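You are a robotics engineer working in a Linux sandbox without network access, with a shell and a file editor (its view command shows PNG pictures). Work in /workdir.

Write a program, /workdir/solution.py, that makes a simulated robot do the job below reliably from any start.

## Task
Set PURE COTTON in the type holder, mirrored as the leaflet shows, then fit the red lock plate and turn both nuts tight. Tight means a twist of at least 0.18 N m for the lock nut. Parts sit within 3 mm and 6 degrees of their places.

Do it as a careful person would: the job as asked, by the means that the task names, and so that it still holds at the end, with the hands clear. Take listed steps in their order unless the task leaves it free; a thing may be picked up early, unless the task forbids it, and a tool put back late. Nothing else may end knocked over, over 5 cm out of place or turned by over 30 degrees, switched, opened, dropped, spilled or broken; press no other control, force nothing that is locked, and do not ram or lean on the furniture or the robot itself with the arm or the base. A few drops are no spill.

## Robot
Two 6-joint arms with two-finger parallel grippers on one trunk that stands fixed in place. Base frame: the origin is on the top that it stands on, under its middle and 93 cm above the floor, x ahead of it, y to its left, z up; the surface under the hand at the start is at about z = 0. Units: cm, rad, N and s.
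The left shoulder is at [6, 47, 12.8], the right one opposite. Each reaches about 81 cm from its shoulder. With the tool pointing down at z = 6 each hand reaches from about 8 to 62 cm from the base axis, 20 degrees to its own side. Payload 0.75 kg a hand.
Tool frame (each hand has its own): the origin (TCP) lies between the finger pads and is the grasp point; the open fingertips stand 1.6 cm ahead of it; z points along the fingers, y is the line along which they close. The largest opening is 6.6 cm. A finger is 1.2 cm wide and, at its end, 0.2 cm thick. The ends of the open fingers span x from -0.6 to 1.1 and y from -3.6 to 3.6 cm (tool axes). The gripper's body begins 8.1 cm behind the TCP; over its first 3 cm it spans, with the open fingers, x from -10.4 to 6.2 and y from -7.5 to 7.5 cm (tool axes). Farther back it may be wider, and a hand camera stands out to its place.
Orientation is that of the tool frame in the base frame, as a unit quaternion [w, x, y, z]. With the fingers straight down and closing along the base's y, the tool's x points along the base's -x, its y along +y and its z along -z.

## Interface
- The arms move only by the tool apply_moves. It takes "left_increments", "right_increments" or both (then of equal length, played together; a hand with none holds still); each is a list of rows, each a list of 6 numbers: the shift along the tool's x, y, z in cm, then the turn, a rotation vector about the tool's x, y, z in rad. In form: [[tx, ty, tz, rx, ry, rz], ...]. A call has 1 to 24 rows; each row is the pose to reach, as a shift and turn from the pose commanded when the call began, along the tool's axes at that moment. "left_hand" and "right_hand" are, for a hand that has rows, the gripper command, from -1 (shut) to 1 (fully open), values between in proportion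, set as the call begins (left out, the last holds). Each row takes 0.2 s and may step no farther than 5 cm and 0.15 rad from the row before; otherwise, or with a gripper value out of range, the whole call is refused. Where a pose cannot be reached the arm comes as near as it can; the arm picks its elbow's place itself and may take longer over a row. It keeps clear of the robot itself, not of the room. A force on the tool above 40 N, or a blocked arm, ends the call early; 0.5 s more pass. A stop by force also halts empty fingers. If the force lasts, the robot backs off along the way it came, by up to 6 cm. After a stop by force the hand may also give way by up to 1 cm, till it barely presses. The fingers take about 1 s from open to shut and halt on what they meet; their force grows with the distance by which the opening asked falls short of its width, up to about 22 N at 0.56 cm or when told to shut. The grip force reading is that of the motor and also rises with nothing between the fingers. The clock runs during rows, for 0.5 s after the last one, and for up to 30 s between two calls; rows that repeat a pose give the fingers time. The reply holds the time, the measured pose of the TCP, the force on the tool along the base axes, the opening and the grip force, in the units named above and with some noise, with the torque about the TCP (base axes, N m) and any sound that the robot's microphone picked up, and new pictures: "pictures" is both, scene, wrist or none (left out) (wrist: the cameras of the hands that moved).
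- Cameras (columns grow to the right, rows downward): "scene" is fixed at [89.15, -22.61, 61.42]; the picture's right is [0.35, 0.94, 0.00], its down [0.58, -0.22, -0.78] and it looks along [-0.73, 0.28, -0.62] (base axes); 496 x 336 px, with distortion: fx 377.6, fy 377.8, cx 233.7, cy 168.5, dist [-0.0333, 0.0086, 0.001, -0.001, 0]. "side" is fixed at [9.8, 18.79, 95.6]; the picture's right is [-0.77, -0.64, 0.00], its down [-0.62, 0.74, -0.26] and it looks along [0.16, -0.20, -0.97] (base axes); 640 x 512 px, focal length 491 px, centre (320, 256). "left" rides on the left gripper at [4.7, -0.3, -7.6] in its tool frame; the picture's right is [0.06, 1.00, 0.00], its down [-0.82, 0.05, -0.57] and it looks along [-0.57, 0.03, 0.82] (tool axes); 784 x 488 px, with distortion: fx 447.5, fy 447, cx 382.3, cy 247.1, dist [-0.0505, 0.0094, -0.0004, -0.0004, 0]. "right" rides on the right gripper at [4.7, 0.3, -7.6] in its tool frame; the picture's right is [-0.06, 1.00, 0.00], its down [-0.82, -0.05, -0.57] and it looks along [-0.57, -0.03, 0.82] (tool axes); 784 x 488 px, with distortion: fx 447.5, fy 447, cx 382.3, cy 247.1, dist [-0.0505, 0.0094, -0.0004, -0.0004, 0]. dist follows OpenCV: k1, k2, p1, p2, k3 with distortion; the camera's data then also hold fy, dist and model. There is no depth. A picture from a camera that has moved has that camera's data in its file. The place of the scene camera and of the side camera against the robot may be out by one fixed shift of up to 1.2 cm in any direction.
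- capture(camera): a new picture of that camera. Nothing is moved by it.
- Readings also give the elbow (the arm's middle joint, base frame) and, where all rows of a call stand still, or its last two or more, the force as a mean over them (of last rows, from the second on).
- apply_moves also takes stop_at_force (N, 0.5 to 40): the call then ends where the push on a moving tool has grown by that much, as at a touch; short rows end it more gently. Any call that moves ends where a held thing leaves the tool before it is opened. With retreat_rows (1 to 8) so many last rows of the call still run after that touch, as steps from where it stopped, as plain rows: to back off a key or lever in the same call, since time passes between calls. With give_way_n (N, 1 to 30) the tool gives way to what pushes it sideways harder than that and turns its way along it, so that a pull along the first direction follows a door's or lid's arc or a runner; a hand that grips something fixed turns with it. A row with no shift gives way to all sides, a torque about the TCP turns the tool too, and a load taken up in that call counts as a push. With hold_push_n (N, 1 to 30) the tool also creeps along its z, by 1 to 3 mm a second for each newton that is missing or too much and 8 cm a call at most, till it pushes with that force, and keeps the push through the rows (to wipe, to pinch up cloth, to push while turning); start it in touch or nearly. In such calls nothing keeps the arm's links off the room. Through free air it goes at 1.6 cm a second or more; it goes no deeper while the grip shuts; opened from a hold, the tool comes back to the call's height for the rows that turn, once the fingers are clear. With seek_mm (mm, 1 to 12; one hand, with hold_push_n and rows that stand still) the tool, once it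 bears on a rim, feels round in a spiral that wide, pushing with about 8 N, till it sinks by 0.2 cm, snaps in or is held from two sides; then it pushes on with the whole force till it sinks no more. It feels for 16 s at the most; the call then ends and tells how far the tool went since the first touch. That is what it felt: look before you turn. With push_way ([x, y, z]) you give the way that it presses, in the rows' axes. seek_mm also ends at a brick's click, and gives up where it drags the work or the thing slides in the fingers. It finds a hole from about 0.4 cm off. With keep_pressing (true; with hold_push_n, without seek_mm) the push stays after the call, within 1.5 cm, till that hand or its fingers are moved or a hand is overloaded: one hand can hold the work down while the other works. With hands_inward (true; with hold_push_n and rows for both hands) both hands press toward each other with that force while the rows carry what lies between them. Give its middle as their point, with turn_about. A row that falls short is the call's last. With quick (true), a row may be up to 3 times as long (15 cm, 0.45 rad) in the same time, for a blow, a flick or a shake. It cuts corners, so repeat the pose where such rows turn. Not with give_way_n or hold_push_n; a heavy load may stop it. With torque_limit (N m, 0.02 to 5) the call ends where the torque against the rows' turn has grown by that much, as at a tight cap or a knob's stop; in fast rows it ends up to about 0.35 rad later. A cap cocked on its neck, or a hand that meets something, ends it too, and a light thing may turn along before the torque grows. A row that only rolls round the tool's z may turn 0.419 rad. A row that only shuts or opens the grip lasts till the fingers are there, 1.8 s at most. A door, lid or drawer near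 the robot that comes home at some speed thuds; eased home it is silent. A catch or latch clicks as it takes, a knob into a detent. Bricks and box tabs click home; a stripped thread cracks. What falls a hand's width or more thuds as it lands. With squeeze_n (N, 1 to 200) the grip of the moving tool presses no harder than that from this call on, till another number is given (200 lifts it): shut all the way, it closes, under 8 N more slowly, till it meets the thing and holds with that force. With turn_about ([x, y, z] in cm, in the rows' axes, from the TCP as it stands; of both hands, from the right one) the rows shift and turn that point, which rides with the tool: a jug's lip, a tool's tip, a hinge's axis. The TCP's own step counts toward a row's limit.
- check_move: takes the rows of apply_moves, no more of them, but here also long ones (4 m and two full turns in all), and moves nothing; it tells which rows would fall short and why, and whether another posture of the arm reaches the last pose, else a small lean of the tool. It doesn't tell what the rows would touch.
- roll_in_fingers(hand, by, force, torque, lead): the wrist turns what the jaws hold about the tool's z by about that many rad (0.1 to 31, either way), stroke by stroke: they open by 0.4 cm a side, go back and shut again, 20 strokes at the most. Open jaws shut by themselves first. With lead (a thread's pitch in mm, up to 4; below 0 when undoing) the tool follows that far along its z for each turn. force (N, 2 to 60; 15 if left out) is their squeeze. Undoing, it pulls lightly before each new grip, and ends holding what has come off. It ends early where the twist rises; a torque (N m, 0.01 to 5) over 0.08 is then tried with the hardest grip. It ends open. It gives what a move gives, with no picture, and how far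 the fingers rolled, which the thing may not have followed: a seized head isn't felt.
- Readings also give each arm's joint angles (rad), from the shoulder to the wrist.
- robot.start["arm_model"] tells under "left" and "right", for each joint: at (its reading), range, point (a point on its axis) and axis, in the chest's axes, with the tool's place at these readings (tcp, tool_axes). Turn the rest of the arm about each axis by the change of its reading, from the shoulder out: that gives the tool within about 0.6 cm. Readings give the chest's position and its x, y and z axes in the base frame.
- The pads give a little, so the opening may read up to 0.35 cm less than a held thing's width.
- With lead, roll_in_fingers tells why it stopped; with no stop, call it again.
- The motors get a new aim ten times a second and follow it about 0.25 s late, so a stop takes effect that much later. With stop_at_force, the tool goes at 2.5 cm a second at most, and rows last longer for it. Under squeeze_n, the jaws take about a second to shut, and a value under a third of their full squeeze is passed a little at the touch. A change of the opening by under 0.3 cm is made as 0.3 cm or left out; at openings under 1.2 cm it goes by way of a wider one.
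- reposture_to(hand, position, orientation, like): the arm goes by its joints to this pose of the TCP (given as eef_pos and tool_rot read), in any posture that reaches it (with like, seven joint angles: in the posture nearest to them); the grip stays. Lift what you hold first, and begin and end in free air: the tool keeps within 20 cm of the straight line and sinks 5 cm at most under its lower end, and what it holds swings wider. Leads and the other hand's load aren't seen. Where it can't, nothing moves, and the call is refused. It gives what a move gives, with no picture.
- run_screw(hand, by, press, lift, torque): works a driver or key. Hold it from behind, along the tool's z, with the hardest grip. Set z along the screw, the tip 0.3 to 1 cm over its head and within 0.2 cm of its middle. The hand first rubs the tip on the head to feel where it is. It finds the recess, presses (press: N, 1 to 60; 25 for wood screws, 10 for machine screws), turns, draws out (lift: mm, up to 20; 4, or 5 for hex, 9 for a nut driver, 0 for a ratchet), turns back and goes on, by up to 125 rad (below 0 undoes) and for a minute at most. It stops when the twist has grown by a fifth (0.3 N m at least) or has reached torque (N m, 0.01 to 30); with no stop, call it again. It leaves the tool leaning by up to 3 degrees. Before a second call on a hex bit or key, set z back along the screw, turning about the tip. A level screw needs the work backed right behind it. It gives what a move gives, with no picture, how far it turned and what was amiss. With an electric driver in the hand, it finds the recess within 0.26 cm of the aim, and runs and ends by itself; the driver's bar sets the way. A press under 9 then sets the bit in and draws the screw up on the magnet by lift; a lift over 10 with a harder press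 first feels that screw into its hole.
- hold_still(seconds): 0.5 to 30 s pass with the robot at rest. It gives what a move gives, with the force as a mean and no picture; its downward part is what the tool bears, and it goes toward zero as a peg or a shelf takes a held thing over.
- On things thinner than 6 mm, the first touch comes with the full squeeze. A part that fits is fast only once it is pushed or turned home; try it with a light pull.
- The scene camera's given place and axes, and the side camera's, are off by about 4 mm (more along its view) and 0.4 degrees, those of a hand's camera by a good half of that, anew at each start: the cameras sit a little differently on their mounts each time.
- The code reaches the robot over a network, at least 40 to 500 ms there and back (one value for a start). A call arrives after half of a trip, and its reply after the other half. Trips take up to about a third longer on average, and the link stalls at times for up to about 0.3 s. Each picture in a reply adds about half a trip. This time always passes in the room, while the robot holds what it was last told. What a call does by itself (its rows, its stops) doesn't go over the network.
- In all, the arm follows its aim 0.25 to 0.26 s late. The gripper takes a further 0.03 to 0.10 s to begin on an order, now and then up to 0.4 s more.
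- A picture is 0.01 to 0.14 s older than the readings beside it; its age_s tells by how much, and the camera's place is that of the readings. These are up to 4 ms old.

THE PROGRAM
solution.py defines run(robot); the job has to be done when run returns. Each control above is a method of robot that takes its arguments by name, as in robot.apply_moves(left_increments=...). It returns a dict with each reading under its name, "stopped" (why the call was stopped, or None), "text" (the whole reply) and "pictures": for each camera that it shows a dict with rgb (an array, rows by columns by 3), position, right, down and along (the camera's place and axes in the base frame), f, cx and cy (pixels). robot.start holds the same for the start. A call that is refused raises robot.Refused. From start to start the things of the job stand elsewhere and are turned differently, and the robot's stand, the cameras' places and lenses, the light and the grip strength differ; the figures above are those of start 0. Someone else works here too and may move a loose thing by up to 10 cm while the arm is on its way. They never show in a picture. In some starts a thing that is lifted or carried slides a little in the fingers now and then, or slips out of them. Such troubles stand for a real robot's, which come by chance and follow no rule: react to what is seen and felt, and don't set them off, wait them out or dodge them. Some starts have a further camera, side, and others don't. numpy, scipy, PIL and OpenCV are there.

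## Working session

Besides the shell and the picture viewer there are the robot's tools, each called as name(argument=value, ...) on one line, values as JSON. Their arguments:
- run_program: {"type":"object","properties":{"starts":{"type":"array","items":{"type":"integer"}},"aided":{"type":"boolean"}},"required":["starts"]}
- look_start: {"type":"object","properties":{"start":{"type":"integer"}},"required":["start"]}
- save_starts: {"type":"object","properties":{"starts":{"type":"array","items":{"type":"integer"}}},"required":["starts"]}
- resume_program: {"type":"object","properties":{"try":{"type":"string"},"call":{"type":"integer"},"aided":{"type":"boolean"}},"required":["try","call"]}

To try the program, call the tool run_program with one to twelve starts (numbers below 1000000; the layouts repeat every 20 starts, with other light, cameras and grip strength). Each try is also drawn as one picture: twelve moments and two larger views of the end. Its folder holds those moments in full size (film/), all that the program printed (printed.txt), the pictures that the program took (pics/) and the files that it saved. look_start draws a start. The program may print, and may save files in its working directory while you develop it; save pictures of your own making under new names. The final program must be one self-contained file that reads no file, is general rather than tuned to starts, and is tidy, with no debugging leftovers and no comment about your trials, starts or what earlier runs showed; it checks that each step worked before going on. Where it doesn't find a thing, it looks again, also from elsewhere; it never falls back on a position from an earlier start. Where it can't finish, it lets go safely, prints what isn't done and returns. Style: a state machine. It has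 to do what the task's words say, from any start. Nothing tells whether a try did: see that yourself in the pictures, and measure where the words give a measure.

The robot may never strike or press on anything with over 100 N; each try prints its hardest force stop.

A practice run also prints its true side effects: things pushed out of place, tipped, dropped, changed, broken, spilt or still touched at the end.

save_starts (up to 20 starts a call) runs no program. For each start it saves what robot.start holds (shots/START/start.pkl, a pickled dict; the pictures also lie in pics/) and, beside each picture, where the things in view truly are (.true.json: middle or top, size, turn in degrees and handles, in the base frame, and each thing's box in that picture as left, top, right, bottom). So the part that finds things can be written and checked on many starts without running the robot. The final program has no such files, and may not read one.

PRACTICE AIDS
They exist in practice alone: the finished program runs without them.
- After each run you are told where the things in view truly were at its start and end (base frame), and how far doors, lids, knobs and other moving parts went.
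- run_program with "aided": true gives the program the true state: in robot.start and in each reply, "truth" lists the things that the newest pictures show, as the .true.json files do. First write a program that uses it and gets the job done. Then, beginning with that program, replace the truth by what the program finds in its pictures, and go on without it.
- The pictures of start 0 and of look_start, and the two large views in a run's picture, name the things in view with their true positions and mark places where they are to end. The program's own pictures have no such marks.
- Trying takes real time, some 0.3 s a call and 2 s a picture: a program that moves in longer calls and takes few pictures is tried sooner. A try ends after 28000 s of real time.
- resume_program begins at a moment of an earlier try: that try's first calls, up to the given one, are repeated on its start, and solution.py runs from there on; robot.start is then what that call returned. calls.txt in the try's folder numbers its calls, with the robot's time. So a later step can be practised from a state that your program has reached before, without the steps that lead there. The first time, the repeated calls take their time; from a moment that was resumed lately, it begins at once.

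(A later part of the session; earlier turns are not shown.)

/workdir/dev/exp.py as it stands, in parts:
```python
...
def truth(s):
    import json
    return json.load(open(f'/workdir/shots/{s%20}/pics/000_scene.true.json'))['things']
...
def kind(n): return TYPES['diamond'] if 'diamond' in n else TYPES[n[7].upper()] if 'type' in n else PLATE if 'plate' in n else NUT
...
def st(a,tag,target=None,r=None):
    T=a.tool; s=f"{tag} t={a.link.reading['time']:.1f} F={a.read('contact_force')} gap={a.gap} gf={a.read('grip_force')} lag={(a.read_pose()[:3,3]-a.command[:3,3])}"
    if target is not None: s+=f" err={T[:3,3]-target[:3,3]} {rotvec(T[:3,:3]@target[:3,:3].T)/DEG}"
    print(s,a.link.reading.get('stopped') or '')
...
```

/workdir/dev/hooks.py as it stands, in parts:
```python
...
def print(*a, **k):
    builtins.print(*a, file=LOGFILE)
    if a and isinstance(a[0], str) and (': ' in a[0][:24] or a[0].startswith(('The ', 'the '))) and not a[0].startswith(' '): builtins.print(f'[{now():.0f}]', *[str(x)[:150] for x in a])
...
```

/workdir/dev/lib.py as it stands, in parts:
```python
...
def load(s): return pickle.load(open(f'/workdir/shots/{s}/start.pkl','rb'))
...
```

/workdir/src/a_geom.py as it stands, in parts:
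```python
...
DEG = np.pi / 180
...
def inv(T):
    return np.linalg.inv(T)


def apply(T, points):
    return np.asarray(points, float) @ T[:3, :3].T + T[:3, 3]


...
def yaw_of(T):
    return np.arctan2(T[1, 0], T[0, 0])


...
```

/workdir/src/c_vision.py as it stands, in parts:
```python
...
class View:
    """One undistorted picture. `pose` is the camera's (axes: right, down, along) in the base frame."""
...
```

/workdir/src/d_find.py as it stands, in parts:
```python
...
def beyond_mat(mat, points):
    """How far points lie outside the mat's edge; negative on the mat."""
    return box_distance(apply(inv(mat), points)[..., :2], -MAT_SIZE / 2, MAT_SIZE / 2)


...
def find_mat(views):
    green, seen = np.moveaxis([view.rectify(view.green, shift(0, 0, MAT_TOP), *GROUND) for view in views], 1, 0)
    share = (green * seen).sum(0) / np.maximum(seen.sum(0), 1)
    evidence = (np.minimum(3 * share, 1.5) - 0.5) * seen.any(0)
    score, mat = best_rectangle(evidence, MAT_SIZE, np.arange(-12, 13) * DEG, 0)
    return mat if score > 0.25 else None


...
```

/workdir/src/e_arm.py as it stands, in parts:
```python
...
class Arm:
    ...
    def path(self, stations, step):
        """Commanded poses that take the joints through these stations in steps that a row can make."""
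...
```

```bash
cd /workdir && cat src/i_job.py
```

```text
# ---------------------------------------------------------------- the state machine

class Job(Skills):
    """Each state does one step and returns the next state."""
    NUT_OPENING = 4.8
    TIGHT = 0.24  # N m as the wrist reads it: 0.18 on the nut, and the wrist's own friction

    def __init__(self, robot):
        super().__init__(robot)
        self.tries = collections.Counter()
        self.plan = self.doubtful = self.unseen = self.nut = self.stroke = None
        self.survey_views, self.checked = [], False

    def run(self):
        state = self.prepare
        while state:
            try:
                state = state()
            except (Trouble, self.link.robot.Refused) as trouble:
                print(f'{state.__name__}: {trouble}')
                self.bench.holder_known &= not isinstance(trouble, HolderLost)
                state = self.recover if self.may('recover', 30) else None
        self.finish()

    def may(self, what, limit):
        self.tries[what] += 1
        return self.tries[what] <= limit

    # Getting to know the bench

    def prepare(self):
        """Find the hand cameras' mounts and the mat, and get one arm out of the way."""
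        pictures = self.link.robot.start['pictures']
        for arm in self.arms:
            arm.calibrate_mount(pictures[arm.side])
        mat = find_mat([View(picture) for picture in pictures.values()])
        self.bench = Bench(shift(35, 0, 0) if mat is None else mat, self.calibration)
        self.park(self.arms[1])
        return self.find_holder

    def find_holder(self):
        """Look for the holder from above, and tell its two ends apart."""
        if not self.may('find holder', 10):
            return None
        bench, calibration = self.bench, self.calibration
        for n, (x, y) in enumerate([(-4, -1), (3, 0), (-7, -9), (-7, 9), (7, -9), (7, 9)], self.tries['find holder'] - 1):
            target = apply(bench.mat, (x, y, MAT_TOP))
            bearing = self.bearing_of(target) - n % 3 * 0.7
            rough = find_holder(self.look_at(target, 33, bearing, 15 * DEG), bench.mat)
            if rough is not None:
                view = self.look_at(rough[:3, 3], 28, bearing + wrap(yaw_of(rough) + np.pi / 2 * n - bearing, np.pi), 25 * DEG)
                rough = find_holder(view, bench.mat)
            if rough is not None:
                cover = [self.see_load(view)] if self.arm.load else []
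                matches = []
                for turn in (0, np.pi):
                    calibration.put_holder(rough @ pose(rot(Z * turn)), 1.2)
                    matches.append(self.match_holder(view, cover, by_ends=True))
                worse, best = sorted(matches, key=lambda match: match.score)
                calibration.put_holder(best.holder, 3)
                if best.score > worse.score + 0.1 and self.learn(view, best):
                    bench.holder_known = True
                    return self.choose
        return self.find_holder

    def calibrate(self):
        """Learn the working arm's errors from pictures of the holder from several sides."""
        centre, good = self.bench.holder[:3, 3] + Z, 0
        for bearing, slant, distance in ((0, 40, 21), (70, 30, 22), (130, 40, 19), (-60, 45, 19), (-125, 28, 22), (30, 20, 25), (180, 35, 22)):
            view = self.look_at(centre, distance, self.bearing_of(centre) + bearing * DEG, slant * DEG)
            good += self.learn(view, self.match_holder(view, by_ends=True))
            if good == 5:
                break
        if good < 4:
            raise HolderLost('the holder was not seen often enough')
        self.arm.calibrated = True
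        return self.choose

    def begin_survey(self):
        """Mark the ground on which parts are to be looked for, more of it each time."""
        if not self.may('survey', 8):
            return None
        bench = self.bench
        spots = apply(bench.mat, grid(np.arange(-27.5, 19, 2), np.arange(-26, 35, 2), [2.5]))
        near = beyond_mat(bench.mat, spots) < 3.3 + 3 * (self.tries['survey'] - 1)
        self.unseen, self.survey_views = spots[near & (Terrain(bench.mat, []).over(spots, 0.5) > 0)], []
        bench.forget()
        return self.choose

    def survey(self):
        """Take pictures with the working arm of as much of the unseen ground as it can see well."""
        arm, bench = self.arm, self.bench
        rounds = self.tries['survey']
        targets = apply(bench.mat, grid(np.linspace(-15, 15, 5), np.linspace(-21, 21, 6), [2.5])) + (rounds - 1) % 3
        tools, rays = viewpoints(arm, bench.terrain(), targets, 28 - 3 * ((rounds - 1) % 2))
        tools = tools[angle_between(rays, -Z) < 28 * DEG]
        shows = arm.would_show(tools, self.unseen)
        last = all(other.surveyed == rounds or other is arm for other in self.arms)
        while True:
            best = (shows.sum(1) / (6 + arm.effort(tools))).argmax()
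            if shows[best].sum() < (1 if last else 14):
                break
            self.travel(tools[best], opening=arm.FULL_GAP)
            self.survey_views.append(arm.look())
            self.unseen, shows = self.unseen[~shows[best]], shows[:, ~shows[best]]
        arm.surveyed = rounds
        if not last:
            self.use(next(other for other in self.arms if other is not arm))
            return self.choose
        for view in self.survey_views:
            view.pose = view.camera_model(self.calibration.mean)
        mat = find_mat(self.survey_views)
        bench.mat = bench.mat if mat is None else mat
        for view in self.survey_views:
            bench.observe(view)
        self.unseen, self.survey_views = None, []
        return self.choose

    def inspect(self):
        """Look from several sides at something that does not lie as parts usually do, till it is clear."""
        bench, vague = self.bench, self.doubtful
        outward, taken, views, middles = bench.outward(vague.centre), [], [], []
        others = bench.set_parts() + [other for other in bench.parts if other.sure]
        score, part = 0, None
        for turn, slant in ((30, 25), (-100, 45), (150, 45), (-160, 40), (80, 40)):
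            bearing = np.arctan2(-outward[1], -outward[0]) + (turn + 40 * self.tries['survey'] - 40) * DEG
            view = self.look_at(vague.centre, 21 if vague.kind is PLATE else 17, bearing, slant * DEG, self.arms, taken)
            seen = min(find_parts(view, bench.mat, others), key=lambda seen: apart(view, vague, seen), default=None)
            taken.append(view)
            if seen is None or apart(view, vague, seen) > 2.6:
                if len(taken) > len(views) + 1:
                    break
                continue
            if seen.sure and not bench.on_holder(seen):
                score, part = 1, seen
                break
            views.append(view)
            middles.append(view.project(seen.centre))
            if len(views) > 1:
                score, part = identify(views, vague.kind, meeting_point(views, middles, np.ones(len(views))))
                part, clear = part and levelled(part), True
                if part and not part.kind.fitting:
                    part, clear = read_block(part, views, outward)
                if part and clear and score > (0.66 if part.kind is NUT else 0.72) or len(views) > 2 and score < 0.45:
                    break
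        bench.parts.remove(vague)
        if score > 0.58:
            bench.add(part)
        elif views:
            bench.foreign.append(vague)
        return self.choose

    # Deciding

    def choose(self):
        """Decide what has to be done next."""
        bench, places = self.bench, self.bench.open_places()
        if not self.may('step', 200):
            return None
        if not bench.holder_known:
            return self.find_holder
        if self.arm.load:
            return self.choose_for_load
        if not self.arm.calibrated:
            return self.calibrate
        if self.unseen is not None:
            return self.survey
        if not self.tries['survey']:
            return self.begin_survey
        self.nut = next((place for place in bench.places if place.kind is NUT and place.filled and not place.tight), None)
        if not self.checked and (self.nut or not places or places[0].kind is PLATE):
            return self.check_holder
        if self.nut:
            return self.reach_nut
        return self.choose_part if places else None

    def choose_part(self):
        """Plan for a part that is needed now; failing that, find out more or make room."""
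        bench, places = self.bench, self.bench.open_places()
        strays = [part for part in bench.parts if bench.on_holder(part)]
        known = [part for part in strays or bench.parts if part.sure]
        wanted = [part for part in known if strays or any(part.kind is place.kind for place in places)]
        blocks = [part for part in known if not part.kind.fitting and places[0].kind in TYPES.values()]
        self.plan = self.plan_for(wanted) or self.plan_for(blocks)
        if self.plan:
            return self.approach
        unsure = [part for part in strays or bench.parts if not part.sure and (strays or (part.kind is PLATE) == (places[0].kind is PLATE))]
        if unsure and not wanted:
            self.doubtful = min(unsure, key=lambda part: beyond_mat(bench.mat, part.centre))
            return self.inspect
        for part in wanted + blocks:
            for other in sorted(bench.parts, key=lambda other: norm(other.centre - part.centre))[1:]:
                if norm(other.centre - part.centre) < 4 + other.kind.size.max():
                    self.doubtful, self.plan = other, self.plan_for([other] * other.sure, [])
                    if self.plan or not other.sure:
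                        return self.approach if other.sure else self.inspect
        return self.begin_survey

    def plan_for(self, parts, places=None, arms=None):
        """The best plan that takes one of these parts to an open place, or else brings it nearer to that."""
        bench = self.bench
        places = bench.open_places() if places is None else places
        grips = [[grip._replace(cost=grip.cost + 4 * (grip.arm is not self.arm)) for grip in grips_of(bench, arms or self.arms, part)]
                 for part in parts]
        plans = [plan_fit(bench, some, place) for part, some in zip(parts, grips) for place in places if place.kind is part.kind]
        if not any(plans):
            plans = [plan_put(bench, self.arms, some) for some in grips]
        return min(filter(None, plans), key=lambda plan: plan.cost, default=None)

    def choose_for_load(self):
        """After a hitch, try the same place once more, and else put the part down."""
        bench, plan = self.bench, self.plan
        grips = [plan.grip._replace(hold=self.arm.load.pose)]
        again = plan.place in bench.open_places() and self.may((plan.place, self.tries['pick']), 2)
        self.plan = (again and plan_fit(bench, grips, plan.place)) or plan_put(bench, self.arms, grips, anyhow=True)
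        if not self.plan:
            self.plan = plan
            return None
        return self.set_part if self.plan.place else self.put_aside

    # Moving a part

    def approach(self):
        """Hover over the part, look at it from close by and plan again with what is seen."""
        bench, grip = self.bench, self.plan.grip
        self.use(grip.arm)
        hover = grip.part.pose @ grip.tool @ APPROACH
        self.travel(hover, self.arm.FULL_GAP)
        view = self.arm.look()
        bench.observe(view)
        part = bench.confirm(view, grip.part)
        plan = part and self.plan_for([part], [self.plan.place] if self.plan.place else [], [self.arm])
        if not plan:
            return self.choose
        self.plan = plan
        change = pose_to_twist(inv(hover) @ part.pose @ plan.grip.tool @ APPROACH)
        return self.pick if norm(change[:3]) < 1.6 and norm(change[3:]) < 25 * DEG or not self.may(('approach', self.tries['step']), 2) else self.approach

    def pick(self):
        """Go down round the part, take hold, check the opening and lift."""
        arm, grip = self.arm, self.plan.grip
        part, tool = grip.part, grip.part.pose @ grip.tool
        self.tries['pick'] += 1
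        if norm(rotvec(arm.tool[:3, :3].T @ tool[:3, :3])) > 25 * DEG:
            self.travel(tool @ APPROACH)
        arm.nudge(tool @ shift(0, 0, -2.8), 1., opening=grip.opening)
        self.steer(tool @ shift(0, 0, -2.1), (0.15, 0.15, 0.5), 2)
        there = (abs(self.steer(tool, (0.15, 0.15, 0.25), 5)) < (0.4, 0.4, 0.55)).all()
        if there:
            arm.grip(0, rows=4)
        if not there or not -0.4 < arm.gap - np.ptp(part.kind.hull @ grip.hold[1, :3]) < 0.25:
            self.bench.doubt(part)
            raise Trouble(f'the {part.kind.name} was not gripped')
        self.bench.parts.remove(part)
        arm.load = Part(part.kind, grip.hold.copy())
        arm.lift(Z * 4)
        return self.set_part if self.plan.place else self.put_aside

    def put_aside(self):
        """Put the part down on the mat, and see how it has come to rest."""
        arm, bench, plan = self.arm, self.bench, self.plan
        tool = plan.spot @ inv(plan.grip.hold)
        self.travel(shift(0, 0, 3.5) @ tool)
        self.see_load(arm.look())
        tool[2, 3] += MAT_TOP + 0.03 - apply(tool, arm.load.hull)[:, 2].min()
        self.steer(shift(0, 0, 0.8) @ tool, 0.4, 2)
        self.steer(tool, (0.4, 0.4, 0.15), 3)
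        part = levelled(arm.carried, 40 * DEG)
        part.pose[2, 3] += MAT_TOP - part.hull[:, 2].min()
        self.let_go(min(plan.grip.opening + 0.6, arm.FULL_GAP), tool[:3, :3] @ APPROACH[:3, 3])
        bench.add(part)
        bench.observe(arm.look())
        return self.choose

    def set_part(self):
        """Bring the part over its place, and lower it between the rails or onto the studs."""
        arm, place, spot = self.arm, self.plan.place, self.plan.spot
        holder = self.bench.holder
        aside = 0.5 * (place.kind not in (PLATE, NUT))

        def goal(x, z):
            tool = holder @ shift(x, 0, z) @ spot @ inv(arm.load.pose)
            if not arm.can_reach(tool, 0.1):
                raise Trouble(f'the place of the {place.kind.name} is out of reach')
            return tool

        def offset():
            return (inv(holder) @ arm.carried.pose)[:3, 3] - spot[:3, 3]

        self.travel(goal(aside, place.entry + 3))
        holder = self.sight()
        self.steer(goal(aside, place.entry + 1.1), (0.2, 0.2, 0.4), 2)
        holder = self.sight()
        fine = 0.2 if aside else 0.07, 0.06, 0.25
        self.steer(goal(aside, place.entry + 0.3), fine, 5)
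        for _ in range(4):
            arm.nudge(goal(aside, max(place.entry - 0.5, offset()[2] - 0.9)), 0.4)
            if offset()[2] < place.entry - 0.25:
                break
            self.steer(goal(aside, offset()[2]), fine, 2)
        else:
            raise Trouble(f'the {place.kind.name} does not go in')
        if aside:
            self.steer(goal(-0.05, 0.3), (0.09, 0.2, 0.3), 3)
        self.steer(goal(-0.05 * bool(aside), place.depth), (0.12, 0.2, 0.2), 2)
        holder = self.sight()
        if offset()[2] > place.entry - 0.3:
            raise Trouble(f'the {place.kind.name} has not gone in')
        return self.release

    def release(self):
        """Let the part go in its place, and see that it sits there."""
        place = self.plan.place
        self.let_go(self.arm.gap + (0.5 if place.kind is PLATE else 1.6), Z * 4.5)
        place.filled, place.spot, self.checked = True, self.plan.spot, place.kind is NUT
        self.arm.grip(self.arm.FULL_GAP)
        view = self.arm.look()
        self.verify(view, self.see_holder(view), place)
        return self.choose

    def verify(self, view, holder, place):
        """See that a part sits in its place. If two pictures deny it, it and those after it are loose again."""
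        for again in (False, True):
            if again:
                point = apply(holder @ place.spot, place.kind.middle)
                view = self.look_at(point, 16, yaw_of(holder) - np.sign(place.spot[1, 3]) * np.pi / 2, 35 * DEG, earlier=[view])
                holder = self.see_holder(view)
            body, off = self.see_place(view, holder, place)
            if body.score > 0.45 and (abs(off) < place.tolerance).all():
                return
        print(f'the {place.kind.name} does not sit in its place')
        self.bench.unfill(place, Part(place.kind, body.pose, body.score > 0.6))

    def check_holder(self):
        """Look over everything that has been set, before the plate goes on and at the end."""
        bench = self.bench
        views = []
        for x in (-3, 3):
            point = apply(bench.holder, (x, 0, 3))
            views.append(self.look_at(point, 21, self.bearing_of(point), 10 * DEG))
            holder = self.see_holder(views[-1])
            for place in bench.places:
                if place.filled and (place.spot[0, 3] < 0) == (x < 0) and views[-1].sees(views[-1].project(apply(holder @ place.spot, place.kind.hull))).mean() > 0.8:
                    self.verify(views[-1], holder, place)
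        self.checked = True
        return self.choose

    # Turning a nut

    def reach_nut(self):
        """Bring the open fingers down beside the nut, with the wrist wound back."""
        foot = (self.bench.holder @ self.nut.spot)[:3, 3] + Z * 0.5
        cost, tools, arm = min(((*self.over_nut(arm, foot), arm) for arm in self.arms), key=lambda o: o[0] + 0.01 * (o[2] is not self.arm))
        if tools is None:
            raise Trouble('the nut is out of reach')
        self.use(arm)
        self.stroke = arm.hand_of * arm.joints_for(tools[[0, -1]])[:, 5]
        self.travel(tools[0] @ shift(0, 0, -3.5), self.NUT_OPENING)
        self.centre_on_nut(1.9, 0.3)
        return self.run_nut_down

    def centre_on_nut(self, height, within):
        """Bring the tips of the open fingers round the nut, so high over the plate."""
        view = self.arm.look()
        seat = self.see_holder(view) @ self.nut.spot
        body = max((fitted(view, NUT, seat @ shift(0, 0, z), (0.3, 0.3, 0.15, 0.02, 0.02, 0), (9, 5, 3, 2)) for z in (0, 0.3, 0.6)),
                   key=lambda body: body.score)
        if body.score < 0.45 or norm((body.pose - seat)[:2, 3]) > 0.6:
            self.checked = False
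            raise Trouble('the nut is not on its stud')
        target = pose(self.arm.tool[:3, :3], (*body.pose[:2, 3], seat[2, 3] + height)) @ shift(0, 0, -TIP[2])
        if (abs(self.steer(target, (within, within, 0.22), 5)) > within + 0.3).any():
            raise Trouble('the fingers do not come round the nut')

    def grip_nut(self, roll):
        """Wind the open hand to a roll, centre it on the nut and shut."""
        arm = self.arm
        arm.roll(roll - arm.rolled, 0.4)
        self.centre_on_nut(0.6, 0.1)
        arm.grip(0, rows=4)
        if not 2.05 < arm.gap < 2.65:
            raise Trouble('the nut was not gripped')

    def run_nut_down(self):
        """One long stroke, which ends early where the nut meets the plate."""
        arm = self.arm
        if not self.may(('stroke', self.nut), 30):
            return None
        self.grip_nut(self.stroke[0])
        stopped = arm.roll(self.stroke[1] - self.stroke[0], 0.27, torque_limit=0.08)
        seated = stopped or arm.twist > self.TIGHT
        arm.grip(self.NUT_OPENING)
        return self.tighten_nut if seated else self.run_nut_down

    def tighten_nut(self):
        """Short strokes till the nut withstands the twist. How well the pads hold changes from grip to grip."""
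        arm, twists = self.arm, []
        roll = np.clip(arm.rolled - 0.4, self.stroke[0], self.stroke[1] - 0.9)
        while len(twists) < 6 and max(twists, default=0) < self.TIGHT + 0.06:
            self.grip_nut(roll + 0.15 * (len(twists) % 3))
            arm.roll(0.41, 0.41)
            twists.append(arm.twist)
            arm.grip(self.NUT_OPENING)
            if len(twists) > 1 and max(twists) < 0.13:
                return self.run_nut_down
        self.nut.tight, self.checked = max(twists) > self.TIGHT, False
        if not self.nut.tight and self.may(('tighten', self.nut), 3):
            return self.tighten_nut
        arm.lift(Z * 5)
        return self.choose if self.nut.tight else None

    # Hitches and the end

    def recover(self):
        """Get the hand free. A part that has left the fingers is looked for again."""
        arm = self.arm
        lost = arm.load
        arm.load = None
        arm.grip(None)
        if lost and arm.gap > 1.2:
            arm.load = lost
        else:
            arm.grip(min(max(arm.gap, 2.2) + 1.5, arm.FULL_GAP))
        if self.bench.terrain().headroom(arm.tool, arm.gap, arm.load) < 3:
            arm.lift(Z * 4.5)
        return self.begin_survey if lost and not arm.load else self.choose

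    def finish(self):
        """Put down what is still held, take the hands away and tell what is not done."""
        for step in (self.put_down, lambda: self.park(self.arm)):
            try:
                step()
            except (Trouble, self.link.robot.Refused) as trouble:
                print(f'finish: {trouble}')
        undone = [f'the {p.kind.name} is not ' + ('tight' if p.filled else 'in its place')
                  for p in self.bench.places if not p.filled or p.kind is NUT and not p.tight]
        print('Not done: ' + '; '.join(undone) + '.' if undone else 'The type is set, the plate is fitted and both nuts are tight.')

    def put_down(self):
        arm = self.arm
        if arm.load:
            self.plan = plan_put(self.bench, self.arms, [self.plan.grip], anyhow=True)
            if self.plan:
                self.put_aside()
        elif self.bench.terrain().headroom(arm.tool, arm.gap) < 2:
            self.let_go(max(arm.gap, self.NUT_OPENING), Z * 5)


def run(robot):
    Job(robot).run()
```

```bash
cd /workdir && cat dev/hooks.py dev/lg.sh dev/show.py dev/zoom.py; cat dev/exp.py; ls runs | tail -20; ls dev
```

```text
# ===== dev hooks =====
import pickle, time, traceback, builtins
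LOGFILE = open('log.txt', 'w', buffering=1)
def print(*a, **k):
    builtins.print(*a, file=LOGFILE)
    if a and isinstance(a[0], str) and (': ' in a[0][:24] or a[0].startswith(('The ', 'the '))) and not a[0].startswith(' '): builtins.print(f'[{now():.0f}]', *[str(x)[:150] for x in a])
np.set_printoptions(precision=2, suppress=True, linewidth=200)
LOG = {'views': [], 'job': None, 'truth': None, 'state': ''}
def tw(T): return pose_to_twist(T) * [1, 1, 1, 57.3, 57.3, 57.3]
def now(): return LOG['job'].link.reading.get('time', 0)
def hook(cls, name, after=None, before=None):
    f = getattr(cls, name) if cls else globals()[name]
    def g(*a, **k):
        if before: before(*a, **k)
        r = f(*a, **k)
        if after: after(r, *a, **k)
        return r
    g.__name__ = name
    if cls: setattr(cls, name, g)
    else: globals()[name] = g
def desc(p): return f"{p.kind.name if p.sure else '?' + p.kind.name}@{p.centre}y{yaw_of(p.pose) / DEG:.0f}t{tilt_of(p.pose) / DEG:.0f}"
def _look(v, arm):
    j = LOG['job']; v.index = len(LOG['views'])
    LOG['views'].append(dict(jpg=cv2.imencode('.webp', v.rgb, [cv2.IMWRITE_WEBP_QUALITY, 97])[1], K=v.K, pose=v.pose, clear=np.packbits(v.clear), side=arm.side, gap=arm.gap, tool=arm.tool, mount=arm.mount(),
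        q=arm.angles, state=LOG['state'], time=now(), load=arm.load and (arm.load.kind.name, arm.load.pose.copy()), mat=j.bench.mat, holder=j.bench.holder,
        cal=(j.calibration.mean.copy(), j.calibration.covariance.copy()), truth=LOG['truth'], places=[(p.kind.name, p.spot.copy(), p.filled) for p in j.bench.places], parts=[(p.kind.name, p.pose.copy(), p.sure) for p in j.bench.parts]))
    print(f'   look #{v.index} {arm.side} t={now():.0f}')
hook(Arm, 'look', _look)
def _match(r, s, view, cover=(), by_ends=False):
    H = r.holder; LOG['views'][view.index]['seen_holder'] = H
    t = next((t for t in LOG['truth'] or [] if 'holder' in t['name']), None)
    print(f'      holder {r.score:.2f} off {tw(inv(s.calibration.holder()) @ H)} at {H[:2, 3]} {yaw_of(H) / DEG:.1f}', f"true {t['centre'][:2]} {t['yaw']}" if t else '')
hook(Skills, 'match_holder', _match)
def _place(r, s, view, holder, place): print(f'      place {place.kind.name} {r[0].score:.2f} n{r[0].count} off {r[1] * [1, 1, 1, 57.3, 57.3, 57.3]}')
hook(Skills, 'see_place', _place)
def _nudge(r, a, target, *x, **k):
    H = LOG['job'].bench.holder[:3, :3]
    print(f'         nudge miss {H.T @ (apply(a.tool, TIP) - apply(target, TIP))} {"trim" * bool(norm((target - LOG["before"])[:3] @ (0, 0, -a.kinematics.hand, 1)) < 1e-4)} F {np.round(H.T @ a.read("contact_force"))} t={now():.0f}')
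hook(Arm, 'nudge', _nudge, lambda a, *x, **k: LOG.update(before=a.tool))
hook(Skills, 'steer', lambda r, s, t, w, *x: print(f'        steer {r}'))
hook(Arm, 'roll', lambda r, a, by, *x, **k: print(f'         roll {by:.2f} -> {r and r[:17]} q5 {a.joints[5]:.2f} twist {a.twist:.2f} gap {a.gap} z {a.tool[2, 3]:.2f} t={now():.0f}'))
hook(Arm, 'grip', lambda r, a, o, *x, **k: o == 0 and print(f'         shut gap {a.gap} gf {a.read("grip_force")}'))
hook(Bench, 'confirm', lambda r, b, v, e: print('      confirm', r and desc(r)))
hook(None, 'searched', lambda r, v, p, *a: print(f'      searched {r.score:.2f} n{r.count} moved {tw(inv(p.pose) @ r.pose)}'))
LOG['moves'] = []
def _play(r, a, poses, opening=None, **k):
    LOG['moves'].append(dict(side=a.side, state=LOG['state'], t=now(), rows=a.kinematics.inverse(np.array(poses))[0], cmd=a.joints, q=a.angles, raw=a.read('joint angles') if f'{a.side}_joint angles' in a.link.reading else None, F=a.read('contact_force'), load=bool(a.load), stopped=r))
hook(Arm, 'play', _play)
def _capture(f):
    def g(**k):
        r = f(**k); LOG['truth'] = r.get('truth'); return r
    return g
class Spy:
    def __init__(s, r): s.r = r; s.capture = _capture(r.capture)
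    def __getattr__(s, n): return getattr(s.r, n)
def _load(b, s, view):
    LOG['views'][view.index]['seen_load'] = s.arm.load.pose.copy()
    print(f'      load {b.score:.2f} n{b.count} vs plan {tw(inv(s.plan.grip.hold) @ s.arm.mount() @ b.pose)} gap {s.arm.gap}')
hook(Skills, 'see_load', _load)
def _call(r, s, name, **k):
    extra = [l for l in r['text'].split('\n') if not l.startswith(('left_', 'right_', 'chest', 'time', 'taken')) and 'joints allow' not in l and 'torque grew' not in l]
    if extra: print('      reply:', extra)
hook(Link, 'call', _call)
hook(None, 'read_block', lambda r, *a: print('      read_block', desc(r[0]), r[0].kind.size, r[0].pose[:3, 2], r[1]))
hook(None, 'identify', lambda r, *a: print(f'      identify {r[0]:.2f}', r[1] and desc(r[1])))
def _state(name):
    def before(s):
        LOG['state'] = name
        if name != 'choose': print(f'{name} t={now():.0f} cpu={time.process_time() - LOG["cpu"]:.0f} {s.arm.side}')
        if name in ('approach',): p = s.plan; print(f'   {p.grip.arm.side} {desc(p.grip.part)} -> {"place" if p.place else "aside " + str(p.spot[:3, 3]) + " tilt %.0f" % (tilt_of(p.spot) / DEG)} tooltilt {angle_between((p.grip.part.pose @ p.grip.tool)[:3, 2], -Z) / DEG:.0f} open {p.grip.opening:.1f} cost {p.cost:.1f}')
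        if name == 'inspect': print('  ', desc(s.doubtful))
    def after(r, s):
        if name == 'survey' and s.unseen is None: print('   mat', s.bench.mat[:2, 3], yaw_of(s.bench.mat) / DEG, 'parts', len(s.bench.parts)); [print('     ', desc(p)) for p in s.bench.parts]
    hook(Job, name, after, before)
for n in ('find_holder', 'calibrate', 'survey', 'choose', 'inspect', 'approach', 'pick', 'put_aside', 'set_part', 'release', 'check_holder', 'reach_nut', 'run_nut_down', 'tighten_nut', 'recover', 'finish', 'choose_for_load', 'begin_survey'):
    if hasattr(Job, n): _state(n)
def run(robot):
    LOG['cpu'] = time.process_time()
    LOG['job'] = job = Job(Spy(robot))
    try: job.run()
    except Exception: print('ERROR: ' + traceback.format_exc()[-140:]); print(' ' + traceback.format_exc())
    finally: pickle.dump(LOG['views'], open('views.pkl', 'wb')); pickle.dump(LOG['moves'], open('moves.pkl', 'wb'))
#!/bin/sh
# lg.sh RUN from to  -> log lines between these times
awk -v a=$2 -v b=$3 '{ if (match($0,/t=[0-9]+/)) t=substr($0,RSTART+2,RLENGTH-2)+0; if (t>=a && t<=b) print }' /workdir/runs/$1/log.txt
from exp import *
# show.py RUN i j k ... : views with the known parts drawn
V=runviews(sys.argv[1]); ims=[]
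KINDS={**TYPES,'lock plate':PLATE,'lock nut':NUT,'type':BLOCK}
for i in map(int,sys.argv[2:]):
    v=V[i]; d=v.d; B=[Body(KINDS[n].shape,T) for n,T,s in d['parts'] if s]
    if 'seen_load' in d: B.append(Body(KINDS[d['load'][0]].shape,inv(d['mount'])@d['seen_load'],held=True))
    if 'seen_holder' in d: B.append(Body(HOLDER,d['seen_holder']))
    im=v.rgb[:,:,::-1].copy()
    for b in B:
        for p in visible_edges(v,v.pose,b,B)[1]: im[int(round(p[1])),int(round(p[0]))]=(255,0,255)
    ims.append(label(im,f"#{i} {d['state']} t={d['time']:.0f}"))
sheet(ims,2 if len(ims)<5 else 3,sc=1 if len(ims)<5 else .7)
from exp import *
# zoom.py RUN i j k ... : the held part with its fit, enlarged
V=runviews(sys.argv[1]); ims=[]
KINDS={**TYPES,'lock plate':PLATE,'lock nut':NUT,'type':BLOCK}
for i in map(int,sys.argv[2:]):
    v=V[i]; d=v.d; B=[]
    if 'seen_load' in d: B.append(Body(KINDS[d['load'][0]].shape,inv(d['mount'])@d['seen_load'],held=True))
    if 'seen_holder' in d: B.append(Body(HOLDER,d['seen_holder'])); B+=[Body(KINDS[n].shape,d['seen_holder']@T) for n,T,f in d['places'] if f]
    im=draw(v,v.pose,B,sc=3,col=(255,0,255))
    ims.append(label(im[0:720,800:1520],f"#{i} {d['state']} t={d['time']:.0f}"))
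sheet(ims,2)
import sys; sys.path.insert(0,'/workdir/dev')
from lib import *
DOWN=np.diag([-1.,1,-1])
def toolR(yaw=0,pitch=0): return rot(Z*yaw*DEG)@DOWN@rot(Y*pitch*DEG)
class Rec:
    """logs every call"""
    def __init__(s,robot): s._r=robot; s.log=[]; s.start=robot.start; s.Refused=robot.Refused; s.tag=''; s.truth={}; s.note(robot.start)
    def note(s,r):
        if r.get('truth'): s.last_truth=r['truth']
    def __getattr__(s,n):
        f=getattr(s._r,n)
        def g(**k):
            r=f(**k); s.note(r); s.log.append((s.tag,n,k,{a:b for a,b in r.items() if a!='pictures'})); return r
        return g
class E:
    def __init__(s,robot,cal=None):
        s.robot=Rec(robot); s.link=Link(s.robot); s.cal=Calibration(); s.views=[]
        if cal: s.cal.mean,s.cal.covariance=pickle.load(open(cal,'rb'))
        s.arms={h:Arm(h,s.link,s.cal) for h in('left','right')}
        s.things=robot.start.get('truth')
        if not cal:
            for h,a in s.arms.items(): print('mount',h,a.calibrate_mount(robot.start['pictures'][h]))
            t=s.find('holder')[0]; s.cal.put_holder(flat_pose(*t['centre'][:2],0,t['yaw']*DEG),1.)
    def find(s,n): return [t for t in s.things if n in t['name']]
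    def look(s,a,tag=''):
        v=a.look(); v.tag=tag; v.gap=a.gap; v.mount=a.mount(); v.tool=a.tool; v.q=a.read_joints(); v.cmd=a.command; v.readp=a.read_pose()
        s.views.append({k:x for k,x in v.__dict__.items() if k not in('tone','camera_model','_strength')}); s.views[-1]['truth']=s.robot.last_truth
        return v
    def see_holder(s,a,tag='cal',cover=(),v=None):
        v=v or s.look(a,tag); cal=s.cal
        predict=lambda m: inv(cal.holder(m))@v.camera_model(m)
        sp=cal.spread(predict); b=Body(HOLDER,cal.holder()); d=norm(v.pose[:3,3]-b.pose[:3,3])
        reach=int(np.clip(2.5*v.focal[0]*np.hypot(sp[:2].max()/d,sp[3:5].max()),9,66)); n=int(2.5*sp[5]/(1.5*DEG))
        best=(0,None,None)
        for g in camera_guesses(v,[b],reach,np.arange(-n,n+1)*1.5*DEG,4,cover):
            c,info=fit(v,[b],sp*2,(10,7,5,3,2,2) if reach>25 else (5,3,2,2),g,cover)
            if b.score>best[0]: best=(b.score,c,info)
        ok=best[0]>.6 and cal.update(predict,inv(b.pose)@best[1],best[2],cal.PLAY)
        print(tag,a.side,'reach',reach,n,'score %.2f'%best[0],ok,'miss',pose_to_twist(inv(v.pose)@best[1])*[1,1,1,57,57,57],'holder',cal.mean[24:]*[1,1,57.3])
        s.views[-1]['fitted']=best[1]; s.views[-1]['holder']=b.pose
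        return best
    def aim(s,a,p,R,dist,row=110):
        ray=a.mount()[:3,:3]@unit(np.array([0,(row-247)/447,1]))
        return pose(R,np.array(p)-R@(a.mount()[:3,3]+ray*dist))
    def park(s,a): a.move(pose(toolR(0),[24,30 if a.side=='left' else -30,20]))
    def calibrate(s,a):
        H=s.cal.holder()[:3,3]; base=np.degrees(np.arctan2(*(H-a.kinematics.shoulder)[1::-1]))
        for yaw,pitch,roll,d in((0,10,0,24),(-70,0,12,20),(-140,15,0,22),(-30,25,-15,19),(70,0,-12,19),(140,15,0,22)):
            R=toolR(base+yaw,pitch)@rot(X*roll*DEG); T=s.aim(a,H+Z,R,d)
            if not a.can_reach(T): print('skip',yaw); continue
            a.move(T); s.see_holder(a)
    def save(s):
        pickle.dump(s.views,open('views.pkl','wb')); pickle.dump(s.robot.log,open('calls.pkl','wb')); pickle.dump((s.cal.mean,s.cal.covariance),open('cal.pkl','wb'))
def loadviews(run):
    out=[]
    for d in pickle.load(open(f'/workdir/runs/{run}/views.pkl','rb')):
        v=View.__new__(View); v.__dict__.update(d); v.tone=np.sqrt(v.rgb.astype(np.float32)+12); v._strength=None; out.append(v)
    return out
def rect(v,T,xs,ys,axes=(0,1)):
    g=np.zeros((len(ys),len(xs),3)); g[...,axes[0]]=xs[None]; g[...,axes[1]]=ys[:,None]
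    return v.sample(v.rgb,v.project(apply(T,g)))
def truth(s):
    import json
    return json.load(open(f'/workdir/shots/{s%20}/pics/000_scene.true.json'))['things']
def crop(v,c,r,sc): 
    c=np.round(c).astype(int); im=cv2.copyMakeBorder(v.rgb[:,:,::-1],r,r,r,r,0)[c[1]:c[1]+2*r,c[0]:c[0]+2*r]
    return cv2.resize(im,None,fx=sc,fy=sc,interpolation=cv2.INTER_CUBIC)
def kind(n): return TYPES['diamond'] if 'diamond' in n else TYPES[n[7].upper()] if 'type' in n else PLATE if 'plate' in n else NUT
def grip_pose(flip,pitch,h): return shift(0,0,h+.53*abs(np.sin(pitch*DEG)))@pose(toolR(180*flip,pitch))@shift(*-TIP)
def st(a,tag,target=None,r=None):
    T=a.tool; s=f"{tag} t={a.link.reading['time']:.1f} F={a.read('contact_force')} gap={a.gap} gf={a.read('grip_force')} lag={(a.read_pose()[:3,3]-a.command[:3,3])}"
    if target is not None: s+=f" err={T[:3,3]-target[:3,3]} {rotvec(T[:3,:3]@target[:3,:3].T)/DEG}"
    print(s,a.link.reading.get('stopped') or '')
def refine(v,k,T,spread,reach=24,cover=()):
    b=Body(k.shape,T,spread); best=None
    for g in camera_guesses(v,[b],reach,keep=3,cover=cover):
        M=v.pose@inv(g)@T; bb=Body(k.shape,pose(T[:3,:3],np.r_[M[:2,3],T[2,3]]),spread); fit(v,[bb],None,(6,4,3,2),cover=cover)
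        if best is None or bb.score>best.score: best=bb
    return best
def runviews(run):
    import glob
    out=[]
    run=sorted(glob.glob(f'/workdir/runs/{run}'))[0]
    for d in pickle.load(open(f'{run}/views.pkl','rb')):
        v=View.__new__(View); v.d=d; v.K=d['K']; v.focal=np.array([v.K[0,0],v.K[1,1]]); v.rgb=cv2.imdecode(d['jpg'],1); v.size=np.array(v.rgb.shape[1::-1])
        v.pose=d['pose']; v.clear=np.unpackbits(d['clear'])[:v.rgb.shape[0]*v.rgb.shape[1]].reshape(v.rgb.shape[:2])>0
        v.tone=np.sqrt(v.rgb.astype(np.float32)+12); v._strength=None; v.sort_colours(); out.append(v)
    return out
016_start13
017_start10
018_start2
019_start18
020_start100
020_start101
020_start103
020_start104
020_start106
020_start107
020_start108
020_start109
020_start111
020_start114
020_start117
020_start118
021_start121
021_start123
022_start121
022_start123
__pycache__
base.py
cal1.pkl
cal1.py
cal2.py
crop.py
d20.py
exp.py
fing.py
fith.py
fith2.py
fith3.py
hooks.py
lg.sh
lib.py
mont.py
notypes.py
sheet.py
show.py
summ.py
t1.py
t10.py
t11.py
t12.py
t13.py
t14.py
t15.py
t2.py
t20.py
t21.py
t22.py
t3.py
t30.py
t31.py
t32.py
t33.py
t34.py
t35.py
t36.py
t37.py
t38.py
t39.py
t4.py
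t40.py
t41.py
t42.py
t43.py
t44.py
t45.py
t46.py
t47.py
t48.py
t5.py
t6.py
t7.py
t8.py
t9.py
vis0.py
x1.py
x2.py
x3.py
x4.py
zoom.py
```

```bash
cd /workdir && cp -r src backups/src4 && cat dev/t47.py | head -60; cat dev/lib.py; cat dev/d20.py; cat dev/t45.py; python3 - <<'E'
import sys; sys.path.insert(0,'dev')
from exp import *
for s in range(20):
    T=truth(s); m=[t for t in T if 'mat' in t['name']]
    if s==0: print([t['name'] for t in T]); print(T[0])
E
```

```text
from d20 import *
# manual overlay of ring model on held views + leaning views
def rings(v,T,spec,im,sc):
    for r,z,col in spec:
        a=np.linspace(0,2*np.pi,60); P=v.pixels(apply(T,np.c_[r*np.cos(a),r*np.sin(a),z+0*a]))
        for p in (P+.5)*sc-.5: cv2.circle(im,(int(p[0]*16),int(p[1]*16)),16,col,-1,cv2.LINE_AA,4)
def model(r1,r2,z2,z3,r4,r5,h=1.3):
    boxes=[((-x,-y,z3),(x,y,z2)) for x,y in arc(0,0,r2,r2,0,90)[2::4]]+[((-x,-y,0),(x,y,h)) for x,y in arc(0,0,r4-.03,r4-.03,0,90)[2::4]]+[((-x,-y,z2),(x,y,h)) for x,y in arc(0,0,r1-.02,r1-.02,0,90)[2::4]]
    R=[((0,0,h),r1,40),((0,0,z3),r2,40),((0,0,h),r5,16),((0,0,0),r4,28)]
    return Shape([],boxes,R,[(0,0,r2,z3+.1,z2-.1)])
items=[]
V=runviews('022_start123')
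for i in (108,109,111,118,119,117):
    v=V[i]; items.append((v,inv(v.d['mount'])@v.d['seen_load'],True))
for i,v in enumerate(V):
    if v.d['state'] in('approach','inspect'):
        for n,T,s in v.d['parts']:
            if n=='lock nut' and s and v.scale(T[:3,3])>24 and v.sees(v.project(apply(T,NUT.hull))).all(): items.append((v,T,False))
print(len(items))
from scipy.optimize import minimize
def score(p,show=False):
    sh=model(*p); S=[]; ims=[]
    for k,(v,T,held) in enumerate(items):
        b=Body(sh,T,(.4,.4,.4,.05,.05,0),held); fit(v,[b],(8,5,3,2,2)); S.append(b.score)
        if show:
            items[k]=(v,b.pose,held); sc=3 if held else 4
            im=draw(v,v.pose,[b],sc=sc,col=(255,0,255)); c=(v.pixels(apply(b.in_camera(v.pose),NUT.middle))*sc).astype(int)
            ims.append(cv2.copyMakeBorder(im,230,230,230,230,0)[c[1]:c[1]+460,c[0]:c[0]+460])
            if held: print(pose_to_twist(inv(v.d['seen_load'])@v.d['mount']@b.pose).round(2))
    if show: print(np.round(S,2)); sheet(ims[:12],4)
    return -np.mean(S)
p=np.array([1.15,1.24,1.2,.25,.85,.38]); score(p,True)
for it in range(3):
    for k in (0,3,4,5,2):
        c=[(score(p+d*np.eye(6)[k]),d) for d in np.array([-2,-1,0,1,2])*.04/(it+1)]; p[k]+=min(c)[1]
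    print(p,score(p,True))
import glob,pickle,sys,time
exec(''.join(open(f).read() for f in sorted(glob.glob('/workdir/src/*.py'))))
np.set_printoptions(precision=2,suppress=True,linewidth=170)
def load(s): return pickle.load(open(f'/workdir/shots/{s}/start.pkl','rb'))
def views(run):
    L=pickle.load(open(f'/workdir/runs/{run}/log.pkl','rb'))
    for tag,c,r in L:
        for h,p in r.get('pictures',{}).items():
            v=View(p); v.tag=tag; v.cmd=c; v.r=r; v.h=h; yield v
def draw(v,cam,bodies,im=None,col=(0,0,255),sc=1):
    if im is None: im=cv2.resize(v.rgb[:,:,::-1],None,fx=sc,fy=sc,interpolation=cv2.INTER_CUBIC)
    for b in bodies:
        for p in visible_edges(v,cam,b,bodies)[1]:
            p=(p+.5)*sc-.5; cv2.circle(im,(int(p[0]*16),int(p[1]*16)),16,col,-1,cv2.LINE_AA,4)
    return im
def sheet(ims,cols,out='a',sc=1):
    ims=[cv2.resize(i,None,fx=sc,fy=sc,interpolation=cv2.INTER_AREA) for i in ims]
    H=max(i.shape[0] for i in ims);W=max(i.shape[1] for i in ims)
    ims=[cv2.copyMakeBorder(i,0,H-i.shape[0],0,W-i.shape[1],0) for i in ims]
    while len(ims)%cols: ims.append(ims[0]*0)
    cv2.imwrite(f'/workdir/view/{out}.png',np.vstack([np.hstack(ims[i:i+cols]) for i in range(0,len(ims),cols)]))
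def label(im,t,at=(4,14)):
    im=np.ascontiguousarray(im); cv2.putText(im,str(t),at,0,.5,(0,255,255),1); return im
from exp import *
RUNS=[103,104,106,100,108,109,111,114,117,107,118,101]
def data(s):
    V=runviews(f'020_start{s}'); things=pickle.load(open(f'/workdir/runs/020_start{s}/things.pkl','rb'))
    sv=[v for v in V if v.d['state']=='survey']
    # re-pose with final calibration
    st=load(s%20); cal=V[-1].d['cal'][0] if V[-1].d['state']!='survey' else sv[-1].d['cal'][0]
    for v in V:
        first=0 if v.d['side']=='left' else 12
        k=Kinematics(v.d['side'],st)
        old=v.d['cal'][0]
        delta=inv(k.forward(v.d['q']+old[first:first+6]))@k.forward(v.d['q']+cal[first:first+6])
        v.pose=v.d['tool']@delta@CAMERA_MOUNT[v.d['side']]@twist_to_pose(cal[first+6:first+12])
    H=flat_pose(*cal[24:26],MAT_TOP,cal[26]); t=things[0]; HT=flat_pose(*t['centre'][:2],MAT_TOP,t['yaw']*DEG)
    M=H@inv(HT)
    for t in things: t['at']=apply(M,t['centre']); t['turn']=t['yaw']*DEG+yaw_of(M)
    mat=find_mat(sv)
    return V,sv,things,mat,H
from d20 import *
def desc(p): return f"{p.kind.name if p.sure else '?' + p.kind.name}@{p.centre[:2].round(1)}"
for s in (map(int,sys.argv[1:]) if len(sys.argv)>1 else RUNS):
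    V,sv,things,mat,H=data(s)
    cal=Calibration(); cal.put_holder(H,.1); b=Bench(mat,cal); t0=time.time()
    for v in sv: b.observe(v)
    out=[]; left=list(b.parts)
    for t in things[1:]:
        k=kind(t['name']); near=[p for p in left if norm((p.centre-t['at'])[:2])<1.6*(2 if k is PLATE else 1)]
        tag=f"{k.name}{'L'*(t['tilt']>2)}{t['at'][:2].round()}"
        if not near: out.append('MISS '+tag); continue
        p=min(near,key=lambda p:norm(p.centre-t['at'])); left.remove(p)
        if not p.sure: out.append(f"?{tag} {norm((p.centre-t['at'])[:2]):.1f} b{beyond_mat(mat,p.centre):.1f}")
        elif p.kind is not k or t['tilt']>2: out.append(f'WRONG {tag} as {p.kind.name}')
        elif k is not NUT and abs(wrap(yaw_of(p.pose)-t['turn'],k.period))>6*DEG: out.append(f"YAW {tag} {wrap(yaw_of(p.pose)-t['turn'],k.period)/DEG:.0f}")
    print(s,len(sv),'%.0fs'%(time.time()-t0),'; '.join(out),'\n     extra',[desc(p)+' b%.1f'%beyond_mat(mat,p.centre) for p in left])
['type holder', 'diamond type', 'letter e type', 'letter r type', 'letter u type', 'letter p type', 'diamond type', 'letter n type', 'letter o type', 'letter t type', 'letter t type', 'letter o type', 'letter c type', 'lock plate', 'lock nut', 'lock nut']
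{'name': 'type holder', 'centre': [26.1, -6.6, 2.7], 'size': [17.8, 9.2, 3.1], 'yaw': 83.0, 'tilt': 0, 'foot_top_z': [1.1, 4.2], 'box': [161, 169, 243, 212]}
```

```bash
cd /workdir && python3 - <<'E'
import sys; sys.path.insert(0,'dev')
from exp import *
for s in range(20):
    T=truth(s); st=load(s); mat=find_mat([View(p) for p in st['pictures'].values()])
    o=[]
    for t in T[1:]:
        b=beyond_mat(mat,np.array(t['centre']))
        if t['tilt']>2 or b>-1.2: o.append(f"{kind(t['name']).name} t{t['tilt']} b{b:.1f} {apply(inv(mat),t['centre'])[:2].round(0)}")
    print(s,len(T),mat[:2,3].round(1),round(yaw_of(mat)/DEG),'H',T[0]['centre'][:2],T[0]['yaw'],'; '.join(o))
E
```

```text
0 16 [30.2 -4. ] 0 H [26.1, -6.6] 83.0 diamond t90 b1.9 [-10.  25.]; R t90 b5.0 [22. 13.]; T t0 b-0.1 [ 16. -20.]; lock plate t0 b-0.8 [16.  5.]
1 16 [37.8  1. ] 0 H [34.0, 0.6] -90.0 R t90 b2.8 [-19.   4.]; T t0 b-0.6 [16. -4.]
2 16 [38.8  0.8] 0 H [21.8, 0.4] 98.0 O t0 b0.2 [-17. -19.]
3 16 [37.2  0.2] 0 H [32.8, 5.9] -176.0 N t0 b-0.4 [ -8. -23.]; T t90 b2.4 [-19. -21.]; T t90 b2.6 [-19.  24.]; lock nut t43 b0.6 [-17.   6.]
4 16 [38.   1.2] 0 H [34.0, 0.6] -90.0 E t90 b3.8 [-14. -27.]; U t0 b-0.5 [-16. -16.]; lock plate t19 b1.3 [-18.  21.]
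5 16 [32.  -4.2] 0 H [29.0, -4.4] -90.0 diamond t0 b-1.1 [10. 22.]; E t0 b0.0 [16. -7.]; P t0 b-0.8 [16. 14.]; N t0 b-1.0 [-16. -21.]; O t90 b1.6 [-18.  10.]
6 16 [36.5  1.5] 0 H [39.1, -6.1] -96.0 E t0 b-0.7 [ 16. -18.]; U t0 b0.3 [-13. -23.]; P t90 b2.9 [19. -7.]; N t90 b1.7 [-18. -18.]
7 16 [32.8 -4.2] 0 H [29.0, -4.4] -90.0 E t90 b2.8 [ -2. -26.]; R t90 b2.6 [-19.  21.]; T t0 b0.1 [  7. -23.]
8 16 [31.5 -4.2] 0 H [29.0, -4.4] -90.0 E t0 b0.2 [17. -8.]; U t90 b1.8 [-18.  -8.]; P t0 b-0.9 [16. -2.]; diamond t90 b1.7 [-18. -19.]; O t90 b2.9 [ -3. -26.]; C t90 b1.6 [-18.  -1.]
9 16 [36.5  0.5] 0 H [34.0, 0.6] -90.0 R t90 b2.6 [19. 12.]; P t90 b1.2 [-18. -10.]; diamond t0 b-1.2 [ 10. -22.]; T t0 b-0.7 [  2. -22.]; T t0 b0.6 [17. -1.]; O t0 b-0.7 [ -3. -22.]
10 16 [32.5 -4.2] 0 H [29.0, -4.4] -90.0 diamond t0 b-1.1 [-15.  12.]
11 16 [38.   0.2] 0 H [27.4, -0.4] -76.0 E t0 b-0.9 [ 16. -14.]; U t90 b2.4 [ -5. -25.]; N t90 b2.1 [  4. -25.]; T t0 b-0.1 [ 9. 23.]; lock nut t0 b-0.8 [-16.  12.]
12 16 [36.2  0. ] 0 H [34.0, 0.6] -90.0 N t0 b0.4 [17. -6.]; O t90 b1.1 [-18.  13.]; lock nut t0 b-0.7 [-6. 22.]
13 16 [33.  -4.5] 0 H [25.7, -2.6] -32.0 diamond t90 b2.4 [ -2. -25.]; N t0 b-0.9 [16. -6.]; T t0 b-1.0 [-13. -22.]; T t0 b-0.4 [-6. 23.]
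14 16 [37.2  1. ] 0 H [27.4, -3.6] -26.0 diamond t90 b2.1 [-19.  20.]; R t90 b1.8 [-7. 25.]; N t90 b2.8 [  4. -26.]; lock plate t0 b-0.4 [-16.   9.]; lock nut t0 b-1.0 [15.  8.]
15 16 [32.8 -4.2] 0 H [27.6, -5.3] -88.0 E t0 b-0.4 [-16. -20.]; T t0 b-0.1 [-16.  18.]; O t0 b0.1 [-17.  12.]; C t90 b2.4 [-19.  -7.]
16 16 [37.8  0.8] 0 H [34.0, 0.6] -90.0 diamond t0 b-0.9 [-16.   0.]; E t0 b-0.8 [-16.   6.]; U t0 b-0.9 [  8. -22.]; N t90 b2.4 [-19. -17.]; O t0 b-0.8 [ -9. -22.]
17 16 [37.8  0.5] 0 H [23.5, -1.5] -99.0 U t90 b2.6 [ -5. -26.]; P t90 b2.5 [-12.  26.]; T t90 b2.7 [  1. -26.]; lock nut t0 b-0.5 [16. -5.]
18 16 [36.   0.8] 0 H [35.9, -2.3] 85.0 E t0 b-0.9 [  2. -22.]; R t90 b0.9 [-17.  18.]; P t90 b0.9 [-17.  -1.]; T t0 b-0.8 [16. -0.]; lock nut t0 b0.6 [17. 14.]
19 16 [31.5 -4. ] 0 H [29.0, -4.4] -90.0 diamond t0 b-0.2 [16.  7.]; diamond t0 b-0.2 [ 16. -15.]; O t90 b1.7 [-18.   8.]
```

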